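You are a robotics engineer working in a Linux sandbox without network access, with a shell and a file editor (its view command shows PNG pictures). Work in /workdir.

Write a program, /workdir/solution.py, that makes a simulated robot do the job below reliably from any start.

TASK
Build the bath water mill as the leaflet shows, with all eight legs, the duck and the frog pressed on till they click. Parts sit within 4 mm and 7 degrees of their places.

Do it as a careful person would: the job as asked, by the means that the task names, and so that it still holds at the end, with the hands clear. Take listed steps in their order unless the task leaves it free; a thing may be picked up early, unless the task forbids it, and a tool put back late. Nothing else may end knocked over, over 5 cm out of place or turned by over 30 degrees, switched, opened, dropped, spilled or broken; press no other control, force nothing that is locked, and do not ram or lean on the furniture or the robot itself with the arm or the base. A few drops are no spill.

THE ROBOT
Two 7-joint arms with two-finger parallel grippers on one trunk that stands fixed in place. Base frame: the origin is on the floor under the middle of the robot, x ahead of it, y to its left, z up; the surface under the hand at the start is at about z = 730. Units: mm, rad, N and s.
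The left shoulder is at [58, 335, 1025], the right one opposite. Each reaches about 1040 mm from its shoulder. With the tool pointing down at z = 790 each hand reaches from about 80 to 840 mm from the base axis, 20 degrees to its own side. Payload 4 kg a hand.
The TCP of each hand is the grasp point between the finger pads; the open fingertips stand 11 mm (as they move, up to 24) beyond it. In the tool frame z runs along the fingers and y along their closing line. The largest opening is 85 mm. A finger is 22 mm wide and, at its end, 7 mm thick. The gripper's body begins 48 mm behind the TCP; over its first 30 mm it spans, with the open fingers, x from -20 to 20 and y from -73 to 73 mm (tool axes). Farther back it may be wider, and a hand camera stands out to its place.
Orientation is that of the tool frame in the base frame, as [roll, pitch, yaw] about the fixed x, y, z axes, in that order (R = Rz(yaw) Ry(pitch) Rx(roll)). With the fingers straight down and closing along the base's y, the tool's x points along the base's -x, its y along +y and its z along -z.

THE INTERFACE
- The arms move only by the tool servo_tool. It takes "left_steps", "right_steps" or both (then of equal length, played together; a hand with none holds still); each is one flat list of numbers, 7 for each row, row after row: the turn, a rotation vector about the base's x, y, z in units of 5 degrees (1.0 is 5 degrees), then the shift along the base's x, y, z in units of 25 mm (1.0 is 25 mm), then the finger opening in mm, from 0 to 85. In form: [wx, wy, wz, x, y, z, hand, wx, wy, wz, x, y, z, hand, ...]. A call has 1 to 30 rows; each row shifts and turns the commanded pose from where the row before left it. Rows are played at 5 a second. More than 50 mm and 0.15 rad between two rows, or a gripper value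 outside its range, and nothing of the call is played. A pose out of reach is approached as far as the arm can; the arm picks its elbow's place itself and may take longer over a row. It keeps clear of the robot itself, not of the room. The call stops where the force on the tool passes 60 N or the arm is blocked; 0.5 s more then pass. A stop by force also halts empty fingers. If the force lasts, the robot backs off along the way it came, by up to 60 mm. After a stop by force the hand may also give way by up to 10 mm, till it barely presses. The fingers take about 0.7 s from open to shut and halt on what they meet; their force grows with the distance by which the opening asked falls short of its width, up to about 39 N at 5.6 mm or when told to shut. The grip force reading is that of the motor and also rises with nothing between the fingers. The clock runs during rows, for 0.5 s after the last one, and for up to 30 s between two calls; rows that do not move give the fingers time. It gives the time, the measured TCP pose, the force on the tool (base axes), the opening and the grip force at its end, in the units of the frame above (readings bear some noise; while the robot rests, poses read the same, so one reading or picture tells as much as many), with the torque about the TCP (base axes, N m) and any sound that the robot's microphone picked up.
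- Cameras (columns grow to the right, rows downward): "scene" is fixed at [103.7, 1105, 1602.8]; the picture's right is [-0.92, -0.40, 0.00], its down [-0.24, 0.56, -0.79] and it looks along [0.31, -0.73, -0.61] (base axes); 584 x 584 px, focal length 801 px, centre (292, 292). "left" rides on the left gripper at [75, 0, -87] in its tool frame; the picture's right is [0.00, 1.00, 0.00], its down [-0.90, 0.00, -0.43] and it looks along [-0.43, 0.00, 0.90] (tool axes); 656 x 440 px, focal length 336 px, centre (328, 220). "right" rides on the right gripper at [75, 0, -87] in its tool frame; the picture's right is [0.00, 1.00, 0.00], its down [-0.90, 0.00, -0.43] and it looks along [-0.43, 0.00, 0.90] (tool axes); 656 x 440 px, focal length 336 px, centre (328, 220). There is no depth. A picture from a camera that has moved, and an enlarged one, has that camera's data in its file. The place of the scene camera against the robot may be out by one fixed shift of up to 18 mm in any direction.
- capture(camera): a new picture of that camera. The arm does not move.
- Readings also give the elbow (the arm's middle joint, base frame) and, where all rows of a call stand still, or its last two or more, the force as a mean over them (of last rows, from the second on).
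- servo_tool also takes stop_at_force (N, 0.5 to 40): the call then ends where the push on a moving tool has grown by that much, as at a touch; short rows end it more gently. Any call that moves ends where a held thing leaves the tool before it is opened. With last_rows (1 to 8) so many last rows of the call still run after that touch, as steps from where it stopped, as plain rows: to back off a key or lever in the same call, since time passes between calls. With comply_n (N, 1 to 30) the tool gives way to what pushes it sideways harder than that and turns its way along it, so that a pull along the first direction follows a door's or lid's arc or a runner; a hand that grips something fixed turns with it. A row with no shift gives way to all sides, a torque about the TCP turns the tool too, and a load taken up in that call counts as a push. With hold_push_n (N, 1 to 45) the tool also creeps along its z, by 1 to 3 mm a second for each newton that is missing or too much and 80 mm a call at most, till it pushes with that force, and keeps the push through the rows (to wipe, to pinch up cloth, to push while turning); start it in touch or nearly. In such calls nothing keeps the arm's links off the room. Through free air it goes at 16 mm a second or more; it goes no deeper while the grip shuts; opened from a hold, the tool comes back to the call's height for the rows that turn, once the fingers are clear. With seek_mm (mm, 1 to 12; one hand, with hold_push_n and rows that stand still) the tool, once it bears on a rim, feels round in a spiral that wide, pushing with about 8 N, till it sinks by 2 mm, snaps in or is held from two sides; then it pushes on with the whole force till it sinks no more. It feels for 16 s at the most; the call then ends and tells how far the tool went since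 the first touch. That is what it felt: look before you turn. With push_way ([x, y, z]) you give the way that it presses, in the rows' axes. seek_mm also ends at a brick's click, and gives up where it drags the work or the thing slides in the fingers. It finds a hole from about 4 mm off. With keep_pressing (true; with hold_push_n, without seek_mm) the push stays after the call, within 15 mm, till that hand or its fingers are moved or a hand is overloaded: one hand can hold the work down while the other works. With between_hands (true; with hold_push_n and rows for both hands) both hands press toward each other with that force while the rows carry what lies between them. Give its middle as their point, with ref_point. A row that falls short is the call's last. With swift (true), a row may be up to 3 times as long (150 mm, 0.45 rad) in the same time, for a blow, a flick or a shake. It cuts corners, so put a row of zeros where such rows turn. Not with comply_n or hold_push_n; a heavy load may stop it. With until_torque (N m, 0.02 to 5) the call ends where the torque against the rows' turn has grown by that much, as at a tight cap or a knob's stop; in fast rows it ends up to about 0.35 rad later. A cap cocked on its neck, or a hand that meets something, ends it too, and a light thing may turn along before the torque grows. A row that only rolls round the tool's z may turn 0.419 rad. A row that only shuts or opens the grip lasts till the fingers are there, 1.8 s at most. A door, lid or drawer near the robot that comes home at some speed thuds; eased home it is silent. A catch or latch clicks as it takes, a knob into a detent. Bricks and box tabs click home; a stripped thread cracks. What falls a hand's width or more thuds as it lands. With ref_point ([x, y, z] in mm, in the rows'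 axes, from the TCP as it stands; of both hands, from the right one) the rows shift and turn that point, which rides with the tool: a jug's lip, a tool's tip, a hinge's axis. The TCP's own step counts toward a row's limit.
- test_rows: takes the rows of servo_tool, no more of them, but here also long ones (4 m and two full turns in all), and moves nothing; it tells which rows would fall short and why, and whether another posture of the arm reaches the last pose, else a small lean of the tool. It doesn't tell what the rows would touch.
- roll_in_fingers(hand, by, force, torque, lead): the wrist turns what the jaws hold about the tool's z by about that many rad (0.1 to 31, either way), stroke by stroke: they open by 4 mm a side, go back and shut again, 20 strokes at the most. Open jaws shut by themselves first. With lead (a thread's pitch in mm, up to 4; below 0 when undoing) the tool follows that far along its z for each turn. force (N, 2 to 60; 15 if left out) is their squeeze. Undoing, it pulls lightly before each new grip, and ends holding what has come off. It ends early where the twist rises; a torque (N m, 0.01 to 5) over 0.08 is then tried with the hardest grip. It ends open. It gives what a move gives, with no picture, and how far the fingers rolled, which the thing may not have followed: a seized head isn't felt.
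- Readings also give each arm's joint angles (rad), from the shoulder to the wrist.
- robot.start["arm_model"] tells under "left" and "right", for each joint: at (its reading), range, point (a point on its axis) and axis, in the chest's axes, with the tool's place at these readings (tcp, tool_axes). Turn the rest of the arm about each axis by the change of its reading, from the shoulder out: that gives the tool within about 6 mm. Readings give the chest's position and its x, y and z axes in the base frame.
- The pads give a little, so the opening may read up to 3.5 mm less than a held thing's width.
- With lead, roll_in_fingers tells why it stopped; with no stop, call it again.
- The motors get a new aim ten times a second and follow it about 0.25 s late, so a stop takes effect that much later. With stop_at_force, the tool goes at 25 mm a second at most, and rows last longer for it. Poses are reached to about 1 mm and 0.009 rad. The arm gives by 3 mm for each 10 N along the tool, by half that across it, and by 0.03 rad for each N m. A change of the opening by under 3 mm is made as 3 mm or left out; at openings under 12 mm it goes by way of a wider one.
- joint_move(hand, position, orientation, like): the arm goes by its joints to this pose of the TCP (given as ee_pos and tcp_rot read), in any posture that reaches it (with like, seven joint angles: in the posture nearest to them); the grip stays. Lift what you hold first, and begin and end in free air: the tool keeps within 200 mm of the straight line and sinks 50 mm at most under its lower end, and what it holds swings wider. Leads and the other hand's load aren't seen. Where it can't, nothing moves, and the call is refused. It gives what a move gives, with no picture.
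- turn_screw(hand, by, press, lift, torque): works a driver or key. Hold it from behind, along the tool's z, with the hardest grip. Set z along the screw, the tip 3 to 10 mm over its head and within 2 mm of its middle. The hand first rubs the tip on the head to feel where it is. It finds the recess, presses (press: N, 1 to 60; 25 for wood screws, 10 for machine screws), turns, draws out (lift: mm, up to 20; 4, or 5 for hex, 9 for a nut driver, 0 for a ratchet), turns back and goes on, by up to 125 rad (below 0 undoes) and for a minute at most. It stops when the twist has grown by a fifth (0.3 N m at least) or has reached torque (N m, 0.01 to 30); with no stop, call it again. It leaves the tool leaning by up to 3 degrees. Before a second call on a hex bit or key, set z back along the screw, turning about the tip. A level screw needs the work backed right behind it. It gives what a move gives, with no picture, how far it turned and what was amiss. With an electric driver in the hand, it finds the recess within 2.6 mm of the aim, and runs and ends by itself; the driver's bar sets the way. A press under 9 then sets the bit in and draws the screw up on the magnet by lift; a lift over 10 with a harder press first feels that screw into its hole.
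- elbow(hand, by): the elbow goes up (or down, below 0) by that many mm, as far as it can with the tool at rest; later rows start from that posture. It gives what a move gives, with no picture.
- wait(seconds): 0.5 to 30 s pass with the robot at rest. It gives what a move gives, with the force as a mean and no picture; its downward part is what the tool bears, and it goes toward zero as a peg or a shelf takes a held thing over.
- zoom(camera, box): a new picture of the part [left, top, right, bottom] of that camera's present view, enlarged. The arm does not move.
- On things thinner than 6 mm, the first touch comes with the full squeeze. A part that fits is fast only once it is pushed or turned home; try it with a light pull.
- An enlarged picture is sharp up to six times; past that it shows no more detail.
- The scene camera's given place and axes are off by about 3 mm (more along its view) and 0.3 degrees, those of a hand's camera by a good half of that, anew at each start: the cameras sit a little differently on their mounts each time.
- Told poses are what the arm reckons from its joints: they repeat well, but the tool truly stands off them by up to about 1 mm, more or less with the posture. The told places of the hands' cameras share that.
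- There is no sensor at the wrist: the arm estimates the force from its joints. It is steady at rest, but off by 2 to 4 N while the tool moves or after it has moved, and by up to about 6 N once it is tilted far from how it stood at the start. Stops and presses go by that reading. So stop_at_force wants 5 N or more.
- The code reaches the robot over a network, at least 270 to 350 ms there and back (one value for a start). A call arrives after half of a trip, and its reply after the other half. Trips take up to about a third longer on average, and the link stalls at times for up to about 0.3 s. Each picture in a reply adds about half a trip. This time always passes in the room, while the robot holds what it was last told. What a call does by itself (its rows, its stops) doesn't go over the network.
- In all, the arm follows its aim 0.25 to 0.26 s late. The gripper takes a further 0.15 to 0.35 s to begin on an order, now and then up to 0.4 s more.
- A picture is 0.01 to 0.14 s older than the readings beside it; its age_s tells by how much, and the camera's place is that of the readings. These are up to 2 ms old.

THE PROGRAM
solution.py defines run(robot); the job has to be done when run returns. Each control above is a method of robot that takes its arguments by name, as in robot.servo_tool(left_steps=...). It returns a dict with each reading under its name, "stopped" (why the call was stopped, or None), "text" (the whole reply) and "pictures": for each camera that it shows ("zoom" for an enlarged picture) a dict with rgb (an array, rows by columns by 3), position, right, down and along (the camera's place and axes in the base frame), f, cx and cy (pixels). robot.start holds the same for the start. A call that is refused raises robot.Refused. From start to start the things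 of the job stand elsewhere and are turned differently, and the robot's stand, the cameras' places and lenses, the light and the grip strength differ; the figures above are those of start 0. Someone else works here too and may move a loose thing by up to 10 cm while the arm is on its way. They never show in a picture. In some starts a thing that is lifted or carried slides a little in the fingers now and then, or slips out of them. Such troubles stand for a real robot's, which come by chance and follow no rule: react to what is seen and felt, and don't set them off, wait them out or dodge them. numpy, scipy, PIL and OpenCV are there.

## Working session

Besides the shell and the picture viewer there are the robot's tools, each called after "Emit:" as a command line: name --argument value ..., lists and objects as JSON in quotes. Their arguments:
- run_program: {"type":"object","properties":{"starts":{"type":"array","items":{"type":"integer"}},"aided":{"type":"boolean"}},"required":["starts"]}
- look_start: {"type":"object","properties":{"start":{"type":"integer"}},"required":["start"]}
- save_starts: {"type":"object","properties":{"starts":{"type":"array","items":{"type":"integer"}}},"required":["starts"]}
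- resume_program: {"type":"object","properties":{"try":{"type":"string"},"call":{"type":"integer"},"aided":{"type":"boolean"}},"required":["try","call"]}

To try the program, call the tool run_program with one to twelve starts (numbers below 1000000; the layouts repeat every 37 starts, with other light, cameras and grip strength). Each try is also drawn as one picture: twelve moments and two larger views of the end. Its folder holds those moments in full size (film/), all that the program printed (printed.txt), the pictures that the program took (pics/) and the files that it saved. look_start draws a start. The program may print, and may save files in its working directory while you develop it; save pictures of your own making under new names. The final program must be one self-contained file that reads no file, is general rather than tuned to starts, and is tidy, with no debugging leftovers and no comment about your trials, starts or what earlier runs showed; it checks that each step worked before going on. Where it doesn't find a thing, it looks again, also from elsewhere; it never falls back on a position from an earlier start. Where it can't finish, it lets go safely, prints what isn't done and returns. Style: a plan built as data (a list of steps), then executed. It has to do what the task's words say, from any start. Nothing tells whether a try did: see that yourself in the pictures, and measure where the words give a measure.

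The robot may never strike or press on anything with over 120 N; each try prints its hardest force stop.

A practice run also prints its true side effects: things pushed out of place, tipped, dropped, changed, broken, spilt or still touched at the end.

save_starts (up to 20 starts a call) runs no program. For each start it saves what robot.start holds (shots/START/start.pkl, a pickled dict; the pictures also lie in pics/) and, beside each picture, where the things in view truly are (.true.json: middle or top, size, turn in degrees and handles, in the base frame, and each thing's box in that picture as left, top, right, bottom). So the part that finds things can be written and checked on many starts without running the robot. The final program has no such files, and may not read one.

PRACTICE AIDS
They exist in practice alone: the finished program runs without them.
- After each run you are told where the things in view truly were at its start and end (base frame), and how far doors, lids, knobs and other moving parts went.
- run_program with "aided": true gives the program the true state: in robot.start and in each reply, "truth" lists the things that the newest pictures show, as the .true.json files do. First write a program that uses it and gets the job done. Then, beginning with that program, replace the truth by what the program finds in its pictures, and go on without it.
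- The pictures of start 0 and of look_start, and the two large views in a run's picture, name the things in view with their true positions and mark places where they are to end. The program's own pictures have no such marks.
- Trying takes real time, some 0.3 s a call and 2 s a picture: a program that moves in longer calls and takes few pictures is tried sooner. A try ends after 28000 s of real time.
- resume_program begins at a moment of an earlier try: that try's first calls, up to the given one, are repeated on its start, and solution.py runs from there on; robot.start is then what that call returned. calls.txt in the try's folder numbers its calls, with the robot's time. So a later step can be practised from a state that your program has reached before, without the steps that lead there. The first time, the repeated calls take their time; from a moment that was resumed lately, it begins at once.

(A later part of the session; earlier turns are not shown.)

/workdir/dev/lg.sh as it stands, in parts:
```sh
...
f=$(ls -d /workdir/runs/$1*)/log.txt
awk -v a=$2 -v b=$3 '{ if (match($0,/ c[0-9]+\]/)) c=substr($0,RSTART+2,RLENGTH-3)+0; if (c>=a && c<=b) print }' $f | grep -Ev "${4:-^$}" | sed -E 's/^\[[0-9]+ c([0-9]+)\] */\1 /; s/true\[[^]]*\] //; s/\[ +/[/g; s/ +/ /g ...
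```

View /workdir/tmp/a.png

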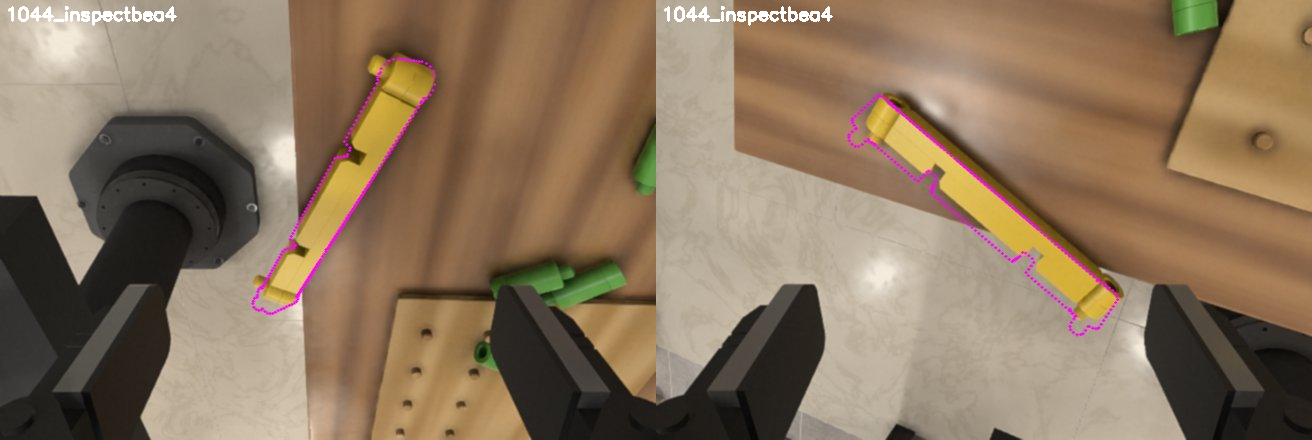

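```bash
cd /workdir && n=$(grep -n "does not go" runs/016_start3/log.txt | cut -d: -f1); grep -E "watch" runs/016_start3/log.txt | awk '{s=$0; sub(/.*mv=\[/,"",s); sub(/\].*/,"",s); split(s,a," "); if (a[1]*a[1]+a[2]*a[2]>4) print}' | cut -c1-150; sed -n "$((n-62)),$((n+3))p" runs/016_start3/log.txt | grep -v "watch" | sed -E 's/^\[[0-9]+ c/[/; s/ +/ /g; s/ cpu.*//; s/true\[[^]]*\]//; s/the force on the tool changed by[^[]*//' | cut -c1-165
```

```text
[122 c47]    watch 0.98/526 mv=[ 1.  -3.7 -0. ] rot=[ 0.1  0.  -0. ] [ 0.1 -0.1  0.4 -0.5  1.9 -1.4]
[1465 c776]    watch 0.83/508 mv=[-1.1 -1.7  0.1] rot=[ 0. -0.  0.] [-0.3  0.   0.4  1.   0.6  0.6]
[1642 c851]    watch 0.79/493 mv=[ 1.4 -4.  -0. ] rot=[ 0.1 -0.   0. ] [-0.1  0.1  0.6 -0.9  2.1 -1.2]
[2230 c1126]    watch 0.68/581 mv=[ 0.8  2.2 -0. ] rot=[-0. -0.  0.] [ 0.   0.1  0.1 -0.7 -1.4 -0.5]
[375] measure 0.81/128 mv=[-0.3 0.7 -0.6] rot=[-0.1 -0.5 0.2]  d=[-0.8 -0.3 -1. ] tilt=4 yaw=-89.0
[380] measure 0.68/260 mv=[ 0.7 -0.4 1.5] rot=[-0. -0.2 -0.1]  d=[-0.3 0. -0.2] tilt=4 yaw=-88.0
[383] measure 0.66/269 mv=[-0.4 -0.2 -1. ] rot=[-0. 0.1 -0. ]  d=[-0.6 -0.6 -1.1] tilt=4 yaw=-88.0
[384] let go at [542.3 115.5 850.5] F [-0.5 3.2 1.5] part [-42.5 19.7 82.2]
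[392] check 0.57/279 mv=[-0.6 0.8 -0.8] rot=[ 0.2 -0.3 -0. ]  d=[-0.4 -0.8 -0.9] tilt=4 yaw=-88.0
[392] DONE orange wheel local [-42.8 19.5 81.4] err [1.3 0.3] todo 10
[401] inspect-refine pink wheel 0.71/308 mv=[ 0.5 -0.2 -0.4] turn=6 z=[0.0, 0.14, 0.99]  d=[-0.8 -1.2 -0.1] tilt=4 yaw=-89.0
[401] MOVE pink wheel: right pink wheel at [ 521.2 -242.2 773.9] z1.0 cost 0.0 w36 gap 10.0 tilt 0 lean 8 rest None
[404] confirm 0.84/158 mv=[ 0.2 0.2 -0. ] rot=[-0.1 -0.1 -0.1]  d=[-0.6 -1. -0.1] tilt=4 yaw=-89.0
[410] shut 36.0 F [ 0.4 -0.9 -0.7]
[413] measure 0.78/131 mv=[-0. 0.4 -0. ] rot=[-0. -0.6 0.2]  d=[-1.4 -0.9 -0.6] tilt=4 yaw=-89.0
[418] measure 0.67/249 mv=[-0.6 -2.6 1.6] rot=[0. 0.3 0. ]  d=[-0.4 -1.2 1.2] tilt=3 yaw=92.0
[421] measure 0.68/218 mv=[-0.2 0.2 -0.3] rot=[ 0. -0.1 0.1]  d=[-0.4 -1.9 0.8] tilt=3 yaw=92.0
[424] measure 0.73/222 mv=[-0. 0.1 -0.1] rot=[-0. 0. -0.]  d=[-1.1 -1.2 0.7] tilt=2 yaw=92.0
[427] measure 0.70/224 mv=[ 0. -0.6 -0.1] rot=[-0. -0.1 0.1]  d=[-1.2 -1.8 0.7] tilt=3 yaw=92.0
[430] measure 0.68/220 mv=[0.2 0.1 0.8] rot=[ 0. 0. -0.]  d=[-1.2 -1.3 0.9] tilt=3 yaw=92.0
[433] measure 0.70/230 mv=[ 0.1 0.3 -1.3] rot=[-0. 0.1 -0. ]  d=[-0.8 -1. 0.7] tilt=2 yaw=92.0
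[434] let go at [544.5 27.9 850.8] F [ 0.4 -1.7 -1.6] part [41.5 19.8 82. ]
[442] check 0.59/232 mv=[-0.3 -1. -0.9] rot=[-0.1 -0.1 0. ]  d=[-1. -1.1 0.3] tilt=11 yaw=92.0
[442] check 0.72/241 mv=[-0.9 0.5 -0.7] rot=[ 0.2 -0.2 0.3]  d=[-1.3 -0.6 0.8] tilt=5 yaw=-88.0
[442] DONE pink wheel local [43. 19.7 81.4] err [1.4 0.1] todo 9
[448] inspect-refine green leg 0.96/244 mv=[ 0.1 -0.7 -0.3] turn=3 z=[-0.98, 0.17, 0.01]  d=[-1.7 -1.7 -0.5] tilt=90 yaw=80.0
[448] MOVE green leg: right green leg at [353.3 251.3 747.5] z0.0 cost 1.8 w21 gap 7.0 tilt 35 lean 55 rest None
[452] confirm 0.96/118 mv=[ 1.1 -0.1 0.1] rot=[-0.1 -0.6 0.3]  d=[-0.6 -1.9 -0.4] tilt=90 yaw=80.0
[458] shut 20.5 F [ 2.3 -1.3 0.5]
[461] measure 0.58/74 mv=[-0.2 -1. -0.1] rot=[-0. -0.1 0. ]  d=[-0.1 -1.9 -0.9] tilt=90 yaw=81.0
[461] measureSLID 0.70/74 mv=[-5.8 0.1 2.2] rot=[ 0.4 2.1 -0.3]  d=[-5.7 -0.8 1.4] tilt=90 yaw=81.0
[465] measure 0.66/130 mv=[-0.7 -0.6 -3.7] rot=[-0.3 0.6 0. ]  d=[-1.7 -0.2 1.1] tilt=2 yaw=-175.0
[468] measure 0.40/147 mv=[0.1 0.6 0.5] rot=[ 0.2 -0.6 0. ]  d=[-2.6 1.1 2. ] tilt=2 yaw=-175.0
[468] measureSLID 0.70/130 mv=[ 0.9 -0.3 -0.4] rot=[0. 0.7 0. ]  d=[-1.8 0.2 1.1] tilt=2 yaw=-175.0
[471] measure 0.67/130 mv=[-0.3 -0.7 -0.1] rot=[-0.3 0.1 0. ]  d=[-1.5 0. 0.6] tilt=1 yaw=-175.0
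[472] ! right servo_tool stopped in row 8 (right hand): [569.7 -20.3 876.2] [3.3 0.5 2. ]
[473] press 10 {} clicked=False at [570.2 -19.2 875.6] F [ 0.3 0.3 10.7]
[474] ! right servo_tool stopped in row 9 (right hand): it sank and bears again, or is held fro the right tool went since the first touch: [-1.7, -0.6, -7.1] [568.4 
[474] press 10 {'seek_mm': 2.5} clicked=False at [568.4 -20.1 868.2] F [ 0.8 -0.7 3.1]
[477] measure 0.69/134 mv=[ 0.4 0.2 -0.2] rot=[ 0.2 0.1 -0. ]  d=[-1. -0.3 0.9] tilt=1 yaw=-175.0
[478] ! right servo_tool stopped in row 10 (right hand): [570.5 -19.7 875.6] [2.7 0.6 1.4]
[479] press 10 {} clicked=False at [570.7 -19.7 875.9] F [ 0.4 -1.2 9.5]
[480] ! right servo_tool stopped in row 9 (right hand): it sank and bears again, or is held fro the right tool went since the first touch: [-1.3, -0.3, -7.4] [569.3 
[480] press 10 {'seek_mm': 3.5} clicked=False at [569.3 -20. 868.7] F [2.3 1. 2.1]
[483] measure 0.66/133 mv=[-0. 0. -0.] rot=[ 0. -0. -0.]  d=[-2. -0.6 0.6] tilt=1 yaw=-175.0
[486] measure 0.70/134 mv=[-0.1 -0. -0.1] rot=[-0. 0. -0.]  d=[-1.1 -0.5 0.2] tilt=1 yaw=-175.0
[487] ! right servo_tool stopped in row 13 (right hand): [570.3 -19.7 868.9] [0.9 1.5 2.6]
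[488] press 10 {} clicked=False at [570. -19.7 868.6] F [-0.1 0.7 9.7]
[489] ! right servo_tool None the right tool went since the first touch: [-1.0, -9.5, 0.1] [569. -29. 868.9] [5.3 4.7 7.9]
[489] press 10 {'seek_mm': 4.5} clicked=False at [569. -29. 868.9] F [5.3 4.7 7.9]
Step 5: the green leg does not go onto its seat.
[499] measure 0.12/86 mv=[-0.6 -0.7 0.4] rot=[ 0.2 0.1 -0. ]  d=[ 0.4 -1.9 1.9] tilt=3 yaw=-42.0
[499] measureSLID 0.23/88 mv=[-1.4 0.1 -0.2] rot=[ 3.1 2.3 -0. ]  d=[-0.4 -1. 1.3] tilt=3 yaw=-42.0
[501] ! right servo_tool stopped in row 14 (right hand): [347.5 19.8 778.1] [ 0.3 -1.3 0.6]
```

```bash
cd /workdir && for f in runs/01[356]*/log.txt; do grep -B1 measureSLID $f | grep -v '^--' | sed -E 's/^\[[0-9]+ c/[/; s/ +/ /g; s/true\[([^]]*)\]/\1/; s/ tilt.*//; s/\[ /[/g; s/measure//; s/\. / /g' | paste - - | sed -E 's/ mv=\[[^]]*\] rot=\[[^]]*\]//' | sed "s|^|$(echo $f | sed -E 's/runs.(...)_start([0-9]+).*/\1.\2/') |"; done | cut -c1-175 | head -70
```

```text
013.5 [93]  0.40/73 mill leg d=[1 -1.3 -0.4]	[93] SLID 0.76/37 mv=[1.1 -0.9 0.6] rot=[-1.1 -0.5 -0.3] mill leg d=[0.7 -1.3 0.3]
013.5 [132]  0.60/109 mill leg d=[2.1 -1.1 -1.1]	[132] SLID 0.77/111 mv=[0.6 -1.1 -0.8] rot=[4.1 2.7 -1.3] mill leg d=[1.3 -0.8 -2.2]
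013.5 [138]  0.62/181 mill leg d=[-0.2 -1.4 -0.7]	[138] SLID 0.74/147 mv=[1.9 1.2 3.3] rot=[3 -3.2 -0.2] mill leg d=[0.7 0.1 0.9]
013.5 [144]  0.73/168 mill leg d=[-0.1 0.2 0.8]	[144] SLID 0.84/161 mv=[-0.3 -0.6 1 ] rot=[-0.9 0.7 0.1] mill leg d=[-0.3 -0 1 ]
013.7 [665]  0.37/108 mill leg d=[0.5 -2.1 -1 ]	[665] SLID 0.83/110 mv=[0.9 -1.1 -1.4] rot=[4.8 2.3 -0.3] mill leg d=[0.5 -2.2 -2.5]
013.7 [671]  0.59/184 mill leg d=[-0.1 0.3 -0.3]	[671] SLID 0.73/187 mv=[-2 1 2.4] rot=[0.9 4.4 0 ] mill leg d=[-0.2 0.2 -0.2]
013.8 [333]  0.28/122 le wheel d=[-1.2 -1.2 4.7]	[333] SLID 0.80/112 mv=[1.4 4.1 -12.5] rot=[7.9 -0.8 0.3] le wheel d=[-0.7 -0.6 -2.1]
013.9 [287]  0.45/135 hed beam d=[0.8 0.7 4.4]	[287] SLID 0.66/165 mv=[-1.6 -3.4 -7.4] rot=[-3.2 -0.4 1.1] hed beam d=[-0.4 -1.1 0.2]
013.9 [703]  0.52/102 mill leg d=[0.2 -1.3 -0.8]	[703] SLID 0.71/114 mv=[-0.2 0.1 -7.1] rot=[-6.4 -2.2 -0 ] mill leg d=[0 -0.4 -3.2]
015.12 [198]  0.25/107 mill leg d=[1.6 -3.9 17.9]	[198] SLID 0.44/113 mv=[-1.1 6.3 -18.1] rot=[-10.1 0 0.1] mill leg d=[0.2 2.8 -0.7]
015.12 [499]  0.66/114 mill leg d=[0.9 -1 0.6]	[499] SLID 0.79/118 mv=[-0.8 0.5 0.7] rot=[-1 -1.4 0 ] mill leg d=[0.5 -0.8 0.4]
015.12 [816]  0.16/166 	[816] SLID 0.71/172 mv=[1 1 -11.3] rot=[2.6 -1.8 0.4] 
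015.13 [121]  0.32/109 mill leg d=[-0.9 -0.3 0.7]	[121] SLID 0.48/109 mv=[-0.6 1.5 -1.5] rot=[5.8 -0.1 -0.1] mill leg d=[-1 0.6 -0.7]
015.15 [193]  0.49/109 mill leg d=[0.2 2.6 -1 ]	[193] SLID 0.75/109 mv=[0.2 2.9 -1.9] rot=[-6.2 -0.3 0.4] mill leg d=[0.3 4.2 -3.1]
015.15 [197]  0.54/128 mill leg d=[2.4 1.2 -1.7]	[197] SLID 0.66/149 mv=[-1.2 -0.4 4.4] rot=[-1.2 4 -0.1] mill leg d=[1.6 0.7 -0.1]
015.15 [834]  0.76/169 l hopper d=[0.8 0.7 -2.8]	[834] SLID 0.91/183 mv=[0.3 -0.3 3 ] rot=[-5.3 0.6 0 ] l hopper d=[0.5 -0.9 -1.1]
015.16 [53]  0.38/99 mill leg d=[1.6 0.4 -0.6]	[53] SLID 0.51/91 mv=[2.8 -0.3 5.5] rot=[2.5 15 0.2] mill leg d=[3 -0.1 4.3]
015.16 [58]  0.31/139 mill leg d=[0.4 2.6 -2.2]	[58] SLID 0.48/126 mv=[-0.5 -3.9 -2.1] rot=[-11.3 2.3 -0 ] mill leg d=[0.2 0.5 -0.8]
015.16 [382]  0.51/97 mill leg d=[0.6 0.5 -0.3]	[382] SLID 0.61/80 mv=[-0.7 -0.7 0 ] rot=[-0.4 0.3 -0.4] mill leg d=[0.4 0 -0.5]
015.16 [432]  0.39/143 mill leg d=[-0.7 1.4 -0.2]	[432] SLID 0.54/134 mv=[-0.4 -0.8 0.1] rot=[-5.3 -0.6 -0.1] mill leg d=[-0.6 -0.1 -0.2]
015.17 [97]  0.43/126 mill leg d=[0.4 -0.1 0.4]	[97] SLID 0.77/127 mv=[1.6 0.9 -2 ] rot=[3.4 -4.5 0.1] mill leg d=[2.3 1.1 -1.7]
015.17 [116]  0.51/64 mill leg d=[1.9 0.2 -1.3]	[116] SLID 0.74/133 mv=[0.5 0.7 -0 ] rot=[-0.2 0.1 0 ] mill leg d=[1.9 0.2 -1.4]
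016.0 [763]  0.31/99 	[763] SLID 0.44/114 mv=[-6.7 6.5 -1 ] rot=[-9.3 -4.1 -1.6] 
016.0 [769]  0.29/113 	[769] SLID 0.77/111 mv=[-2.7 0.3 9.4] rot=[-3.4 8.2 0.4] 
016.14 [156]  0.62/56 mill leg d=[0.3 -0.4 -0.2]	[156] SLID 0.77/60 mv=[2.7 2.5 -1 ] rot=[2 -1 -0.9] mill leg d=[2 2.8 -1.7]
016.20 [926]  0.07/118 mill leg d=[0.6 -1.9 1 ]	[926] SLID 0.89/103 mv=[-0.3 1.7 -2 ] rot=[-28.4 -7.5 -0.1] mill leg d=[-0.7 0.6 -0.4]
016.20 [931]  0.52/39 mill leg d=[4.5 4.3 -0 ]	[931] SLID 0.84/111 mv=[4.4 3.7 -6.5] rot=[1.3 -2.2 0 ] mill leg d=[5.7 5.1 -6 ]
016.26 [212]  0.61/87 mill leg d=[0.7 0.5 -1 ]	[212] SLID 0.79/90 mv=[5.4 -0.9 -4.2] rot=[-0.6 -1.6 0.1] mill leg d=[5.3 -0.8 -3.9]
016.3 [461]  0.58/74 mill leg d=[-0.1 -1.9 -0.9]	[461] SLID 0.70/74 mv=[-5.8 0.1 2.2] rot=[0.4 2.1 -0.3] mill leg d=[-5.7 -0.8 1.4]
016.3 [468]  0.40/147 mill leg d=[-2.6 1.1 2 ]	[468] SLID 0.70/130 mv=[0.9 -0.3 -0.4] rot=[0 0.7 0 ] mill leg d=[-1.8 0.2 1.1]
016.3 [499]  0.12/86 mill leg d=[0.4 -1.9 1.9]	[499] SLID 0.23/88 mv=[-1.4 0.1 -0.2] rot=[3.1 2.3 -0 ] mill leg d=[-0.4 -1 1.3]
```

```bash
cd /workdir && cat build.sh && wc -l src/* dev/*.py && cat src/70_job*
```

```text
#!/bin/bash
# build.sh [dev [extra.py]]
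cd /workdir
python - "$@" <<'P'
import glob,sys
s=''.join(open(f).read().rstrip('\n')+'\n\n\n' for f in sorted(glob.glob('src/*.py'))).rstrip('\n')+'\n'
if len(sys.argv)>1:
    for f in sys.argv[2:]: s+=open(f).read()
    s+=open('dev/footer.py').read()
open('solution.py','w').write(s); compile(s,'solution.py','exec'); print(s.count('\n'),'lines')
P
    98 src/10_geom.py
   175 src/20_shapes.py
   243 src/30_vision.py
    56 src/33_kinds.py
   170 src/35_search.py
    66 src/40_chain.py
    64 src/42_relief.py
    86 src/44_grasps.py
   172 src/46_hand.py
   124 src/50_planner.py
   246 src/60_bench.py
   340 src/70_job.py
    20 dev/col.py
    11 dev/e1.py
    42 dev/e2.py
    58 dev/e3.py
    12 dev/e4.py
     4 dev/ed.py
   130 dev/footer.py
    28 dev/lib.py
    14 dev/m1.py
    31 dev/m2.py
    19 dev/m3.py
    11 dev/m4.py
    37 dev/m5.py
    15 dev/m6.py
    26 dev/p1.py
    20 dev/p2.py
    16 dev/rec.py
    59 dev/shapefit.py
    13 dev/show.py
    18 dev/stat.py
     9 dev/t1.py
    22 dev/t2.py
    15 dev/t3.py
    10 dev/t4.py
    21 dev/util.py
    18 dev/w1.py
    10 dev/w2.py
    10 dev/w3.py
    23 dev/w4.py
     8 dev/w5.py
    20 dev/world.py
    43 dev/xlib.py
  2633 total
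# ---------------------------------------------------------------- the job

class Step:
    """One part to put on: the leaflet's step, the kind of part, its seat in the frame of the base, whether it clicks."""

    def __init__(self, number, kind, at, clicks=False, facing=0):
        self.number, self.kind, self.seat, self.clicks = number, kind, pose(at, turn(EZ, facing)), clicks


POSTS = [(x, y + CENTRE_LINE) for x, y in CORNERS]
BEAM_LEVEL = BASE_TOP + LEG_LENGTH
DECK_LEVEL = BEAM_LEVEL + BEAM_HEIGHT + LEG_LENGTH
HOPPER_LEVEL = DECK_LEVEL + DECK_THICKNESS - HOPPER_STEM
PLAN = [
    *(Step(2, RED_LEG, (x, y, BASE_TOP), clicks=True) for x, y in POSTS),
    *(Step(3, BEAM, (0, CENTRE_LINE + y, BEAM_LEVEL)) for y in (-BEAM_GAP, BEAM_GAP)),
    Step(4, ORANGE_WHEEL, (-NOTCH, CENTRE_LINE, BEAM_LEVEL + AXLE_SEAT)),
    Step(4, PINK_WHEEL, (NOTCH, CENTRE_LINE, BEAM_LEVEL + AXLE_SEAT)),
    *(Step(5, GREEN_LEG, (x, y, BEAM_LEVEL + BEAM_HEIGHT), clicks=True) for x, y in POSTS),
    Step(6, DECK, (0, CENTRE_LINE, DECK_LEVEL)),
    *(Step(7, HOPPER, (x, CENTRE_LINE, HOPPER_LEVEL)) for x in (-HOPPER_HOLE, HOPPER_HOLE)),
    Step(8, FROG, (*FROG_STUD, BASE_TOP), clicks=True, facing=-90),
    Step(8, DUCK, (0, CENTRE_LINE, DECK_LEVEL + PEDESTAL), clicks=True, facing=-90),
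]

TRIES, PLACE_MM, PLACE_DEGREES = 14, 4.5, 6


class Stuck(Exception):
    """The job cannot go on."""


class Job(Bench):
    """Carries out a plan."""

    def __init__(self, robot, plan):
        super().__init__(robot)
        self.plan = plan

    def seat(self, step):
        return self.base.pose @ step.seat

    def to_do(self):
        return [step for step in self.plan if not any(t.step is step for t in self.things)]

    def on_mill(self, thing):
        return np.all(np.abs(point(inverse(self.base.pose), thing.middle)[:2]) < (128, 83))

    def is_home(self, thing, where, step):
        """Whether a part, seen at that pose, is as the step wants it."""
        mm, degrees = apart(nearest_twin(thing.kind, self.seat(step), where), where)
        return thing.clicked and mm < 2 * PLACE_MM if step.clicks else mm < PLACE_MM and degrees < PLACE_DEGREES

    def book(self, thing, step):
        thing.step, thing.pose = step, nearest_twin(thing.kind, self.seat(step), thing.pose)

    # -- choosing

    def choose(self, step, parts):
        """The best move that takes one of these parts to the step's seat, or to a rest on the way there."""
        seat = self.seat(step)
        options = [Options(self.hands, self.relief(), t) for t in parts]
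        moves = [o.direct(self.relief(o.thing), seat) for o in options]
        if min((m.cost for m in moves if m), default=np.inf) > 2 * REGRASP:
            options.sort(key=lambda o: o.picks.min())
            moves += [o.by_rest(self.relief(o.thing), self.table, seat) for o in options[:2]]
        return min(filter(None, moves), key=lambda m: m.cost, default=None)

    def put_aside(self, thing):
        return Options(self.hands, self.relief(), thing).by_rest(self.relief(thing), self.table)

    def make_room(self, step, parts):
        """A move that takes away the loose thing nearest to the step's seat or to one of its parts."""
        spots = np.concatenate([apply(t.pose, t.shape.corners) for t in parts] + [self.seat(step)[None, :3, 3]])
        gaps = {t: t.shape.beyond(spots, t.pose).min() for t in self.loose() if t not in parts}
        return next(filter(None, map(self.put_aside, sorted((t for t in gaps if gaps[t] < 70), key=gaps.get))), None)

    def tidy_mill(self, step):
        """Looks at loose parts on the mill: books those that are home, and gives a move for one that isn't."""
        for thing in [t for t in self.loose() if self.on_mill(t)]:
            self.inspect(thing)
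            home = [s for s in self.to_do() if s.kind is thing.kind and self.is_home(thing, thing.pose, s)]
            if home:
                self.book(thing, home[0])
                continue
            thing.clicked = False
            move = (thing.kind is step.kind and step in self.to_do() and self.choose(step, [thing])) or self.put_aside(thing)
            if move:
                return move
        return None

    def next_move(self, step):
        """A move towards a step, planned on a close look at the part that it takes; None if no part can be taken."""
        parts, seen = [t for t in self.loose() if t.kind is step.kind], []
        if not parts:
            raise Lost(f'no loose {step.kind.name} is known')
        while True:
            move = self.choose(step, [t for t in seen[-1:] if t in parts]) or self.choose(step, parts) or self.make_room(step, parts)
            if move and move.thing in seen:
                return move
            unseen = [move.thing] if move else [t for t in parts if t not in seen]
            if not unseen:
                return None
            seen.append(unseen[0])
            self.inspect(unseen[0], move and move.hand)

    # -- handling

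    def headway(self, tool):
        """How far above a pose the open hand is clear of everything."""
        heights = np.arange(40, 200, 10)
        return heights[np.argmax(self.relief().clearance(shifted(tool, np.outer(heights - 8, EZ)), hand_skin(WIDE)) > 4)]

    def confirm(self, hand, thing):
        """A last look from above the grasp, which makes sure that the part still lies there."""
        views, others = [hand.view(thing.middle, thing.shape.reach + 15)], self.known(thing)
        found = fit(thing.shape, thing.pose, views, others, (1.5, 1.5, 1.5, 1.5, 1.5, 0.5), COARSE[1:], slack=0.2)
        rival = refine(thing.kind, thing.pose, views, others, spread=(1.5, 1.5, 30, 30, 30, 0.5))
        moved = rival.share > found.share + 0.1 and not thing.kind.alike(rival.pose, thing.pose, 4, 10)
        if moved or (found.count > 40 and found.share < 0.35):
            thing.pose = rival.pose if moved else thing.pose
            raise Mishap(f'the {thing.kind.name} has moved')
        thing.pose = found.pose

    def pick_up(self, move):
        hand, thing = move.hand, move.thing
        self.park(hand.other)
        if move.rest is None and hand.other.bias is None:
            self.look_at_mill(hand)
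        hand.fingers(WIDE)
        goal = thing.pose @ move.grasp
        self.travel(hand, shifted(goal, self.headway(goal) * EZ))
        self.confirm(hand, thing)
        goal, hand.gap = thing.pose @ move.grasp, min(move.gap, RELEASE_GAP)
        hand.fingers(move.width + 2 * move.gap)
        hand.go(shifted(goal, 30 * EZ), guard=10)
        if not hand.glide(goal, 3, guard=7) and apart(hand.tool, goal)[0] > 2.5:
            hand.shunned.append(goal)
            raise Mishap(f'the fingers met something by the {thing.kind.name}')
        hand.fingers(0)
        if not -7 < hand.width - move.width < 6:
            hand.shunned.append(goal)
            hand.fingers(max(move.width, hand.width) + 2 * move.gap)
            raise Mishap(f'the fingers missed the {thing.kind.name}')
        hand.held, hand.grip = thing, pinched(thing.kind, inverse(hand.tool) @ thing.pose, inverse(move.grasp))
        hand.first_grip = hand.grip
        hand.rise(12, 4)
        hand.rise(40)
        self.measure(hand, [hand.view()])

    def push_free(self, kind):
        """Pushes a part that the fingers cannot get round into the open."""
        pushes = [best_push(self.hands, self.relief(), self.relief(t), self.table, t) for t in self.loose() if t.kind is kind]
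        if not any(pushes):
            raise Lost(f'no way to take a {kind.name}')
        _, hand, thing, start, way = min(filter(None, pushes), key=lambda push: push.cost)
        self.park(hand.other)
        hand.fingers(0)
        self.travel(hand, shifted(start, 30 * EZ), guard=10)
        hand.go(start, 3, guard=7)
        hand.shunned.append(start)
        hand.glide(shifted(start, STROKE * way), 3, guard=8)
        thing.pose = shifted(thing.pose, max((hand.tool[:3, 3] - start[:3, 3]) @ way - RUN_UP, 0) * way)
        hand.glide(shifted(hand.tool, -RUN_UP * way), 4, guard=8)
        hand.rise(self.headway(hand.tool))
        hand.fingers(WIDE)

    def measure(self, hand, views):
        """Finds how the held part sits in the fingers, which it may have slid in; tells whether it was seen."""
        thing = hand.held
        others, prior, axes = self.known(thing), hand.tool @ hand.first_grip, hand.tool[:3, :3]
        spread = (0.7, 1.0, 0.7, 2, 0.6, 2) if HANDLING[thing.kind].flat else (3, 3, 3, 1.5, 1, 1.5)
        found = fit(thing.shape, thing.pose, views, others, spread, COARSE, prior, axes, 0.2, 0.005)
        spread = np.multiply(spread, (1, 15, 1, 6, 1, 6))
        slid = fit(thing.shape, thing.pose, views, others, spread, (14, *COARSE), prior, axes, 0.2, 0.005)
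        if slid.share > found.share + 0.1:
            found, hand.first_grip = slid, inverse(hand.tool) @ slid.pose
        if found.share > 0.35:
            thing.pose, hand.grip = found.pose, inverse(hand.tool) @ found.pose
        return found.share > 0.35

    def holding_pose(self, hand, targets):
        """The best tool pose that has the held part at one of the targets, or None."""
        grasp = Grasps(inverse(hand.grip)[None], np.array([hand.width + 1]), np.zeros(1), None)
        cost, twin, _ = grasp_costs([hand], self.relief(), targets, hand.held.kind.twins, grasp, (hand.gap - 1,), 35)
        k = cost.argmin()
        return targets[k] @ hand.held.kind.twins[twin.flat[k]] @ grasp.pose[0] if np.isfinite(cost.flat[k]) else None

    def let_go(self, hand):
        hand.held = None
        hand.fingers(hand.width + 2 + 2 * hand.gap)
        hand.rise(15, 4)
        hand.rise(self.headway(hand.tool))
        hand.fingers(WIDE)

    def set_down(self, hand, rest=None):
        """Leaves the held part at a rest; without one, or if that can't be, at any."""
        thing = hand.held
        goal = None if rest is None else self.holding_pose(hand, rest[None])
        if goal is None:
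            goal = self.holding_pose(hand, rest_poses(thing.kind, self.relief(), self.table))
        if goal is None:
            raise Stuck(f'no room to put the {thing.kind.name} down')
        rest = goal @ hand.grip
        self.travel(hand, shifted(goal, 30 * EZ), guard=10)
        self.measure(hand, [hand.view()])
        goal, unloaded = nearest_twin(thing.kind, rest, thing.pose) @ inverse(hand.grip), hand.read('ft_force')[2]
        hand.shunned.append(goal)
        hand.go(shifted(goal, 14 * EZ), guard=8)
        hand.glide(shifted(goal, -2.5 * EZ), 1.2, guard=5)
        hand.ease_off(unloaded)
        self.let_go(hand)

    def line_up(self, hand, step, height):
        """Brings the held part to that height straight over its seat, by sight; gives the tool pose that seats it."""
        thing = hand.held
        for _ in range(6):
            if not self.measure(hand, self.watch(hand)):
                raise Mishap(f'the {thing.kind.name} is not to be seen in the fingers')
            target = nearest_twin(thing.kind, self.seat(step), thing.pose)
            miss = apply(shifted(target, height * EZ), thing.shape.corners) - apply(thing.pose, thing.shape.corners)
            goal = target @ inverse(hand.grip)
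            if np.all(np.abs(miss) < (0.6, 0.6, 1.5)):
                break
            hand.go(shifted(goal, height * EZ), 4, guard=8)
        return goal

    def slide_on(self, hand, goal, seek):
        """Lowers the held part till it is seated, feeling for the way in if it catches; tells whether it is."""
        hand.glide(goal, 1.2, guard=6)
        for options in ({}, {'seek_mm': seek}):
            if hand.tool[2, 3] - goal[2, 3] > 2.5 and not hand.held.clicked:
                hand.press(10, **options)
        return hand.held.clicked or abs(hand.tool[2, 3] - goal[2, 3] + 1.5) < 4

    def fit_part(self, hand, step):
        """Puts the held part on its seat, and presses it home if it is one that clicks."""
        thing, rise = hand.held, HANDLING[step.kind].rise
        goal = self.holding_pose(hand, self.seat(step)[None])
        if goal is None:
            raise Mishap(f'the {thing.kind.name} is not held fit for its seat')
        self.travel(hand, shifted(goal, (rise + 14) * EZ), guard=10)
        for seek in (2.5, 3.5, 4.5):
            goal, unloaded = self.line_up(hand, step, rise), hand.read('ft_force')[2]
            seated = self.slide_on(hand, goal, seek)
            for newtons in (22, 28, 34) if seated and step.clicks else ():
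                if not thing.clicked:
                    hand.press(newtons)
            hand.ease_off(unloaded)
            if thing.clicked or (seated and not step.clicks):
                self.let_go(hand)
                return self.check(hand, thing, step)
            hand.go(shifted(goal, (rise + 2) * EZ), 4)
        hand.shunned.append(goal)
        raise Mishap(f'the {thing.kind.name} does not go onto its seat')

    def check(self, hand, placed, step):
        """Books the part if it is seen on its seat; so too the topmost of the parts that are only laid on."""
        views = self.watch(hand)
        self.book(placed, step)
        laid = [t for t in self.built()[1:] if not t.step.clicks]
        laid = [t for t in laid if t.step.number == max(u.step.number for u in laid) and t is not placed]
        for thing in [placed] + laid:
            found = fit(thing.shape, thing.pose, views, self.known(thing), (3, 3, 3, 2, 2, 2), depth=0.005)
            if (thing is placed or found.count > 100) and not (found.share > 0.35 and self.is_home(thing, found.pose, thing.step)):
                thing.step, thing.pose = None, found.pose

    def recover(self, lost):
        """Gets the hands free and empty after a mishap."""
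        for hand in self.hands:
            if hand.held is not None and hand.held.clicked:
                self.let_go(hand)
            if hand.tool[2, 3] < SURVEY_HEIGHT:
                hand.rise(40)
        if lost:
            self.survey()
        for hand in self.hands:
            if hand.held is not None:
                self.park(hand.other)
                self.set_down(hand)

    def advance(self, step):
        """Makes one move towards a step."""
        move = self.tidy_mill(step)
        if move is None and step not in self.to_do():
            return
        move = move or self.next_move(step)
        if move is None:
            self.push_free(step.kind)
            return
        self.pick_up(move)
        if move.rest is None:
            self.fit_part(move.hand, step)
        else:
            self.set_down(move.hand, move.rest)

    def execute(self):
        """Works through the plan in the leaflet's order; like parts go to their farthest seats first."""
        self.survey()
        if self.base.pose is None:
            raise Stuck('the base is not to be found')
        groups = itertools.groupby(self.plan, lambda step: step.kind)
        self.plan = [step for _, group in groups for step in sorted(group, key=lambda s: -self.seat(s)[0, 3])]
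        tries, trouble, known = Counter(), None, 0
        while self.to_do():
            step = self.to_do()[0]
            tries[step] += 1
            if tries[step] > TRIES:
                raise Stuck(f'the {step.kind.name} would not go on')
            try:
                if trouble:
                    self.recover(isinstance(trouble, Lost) or len(self.known()) < known)
                trouble, known = None, len(self.known())
                self.advance(step)
            except Mishap as mishap:
                trouble = mishap
                print(f'Step {step.number}: {mishap}.')

    def withdraw(self):
        """Puts down what is still held, and takes the hands clear."""
        for hand in self.hands:
            for _ in range(3):
                with contextlib.suppress(Mishap, Stuck):
                    if hand.held is not None:
                        self.recover(False)
                    if hand.post is not None:
                        self.park(hand)


def run(robot):
    job = Job(robot, PLAN)
    try:
        job.execute()
    except (Stuck, Mishap) as trouble:
        print(f'Stopped: {trouble}.')
    job.withdraw()
    for step in job.to_do():
        print(f'Not done: step {step.number}, the {step.kind.name}.')
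    if not job.to_do():
        print('The mill is built.')
```

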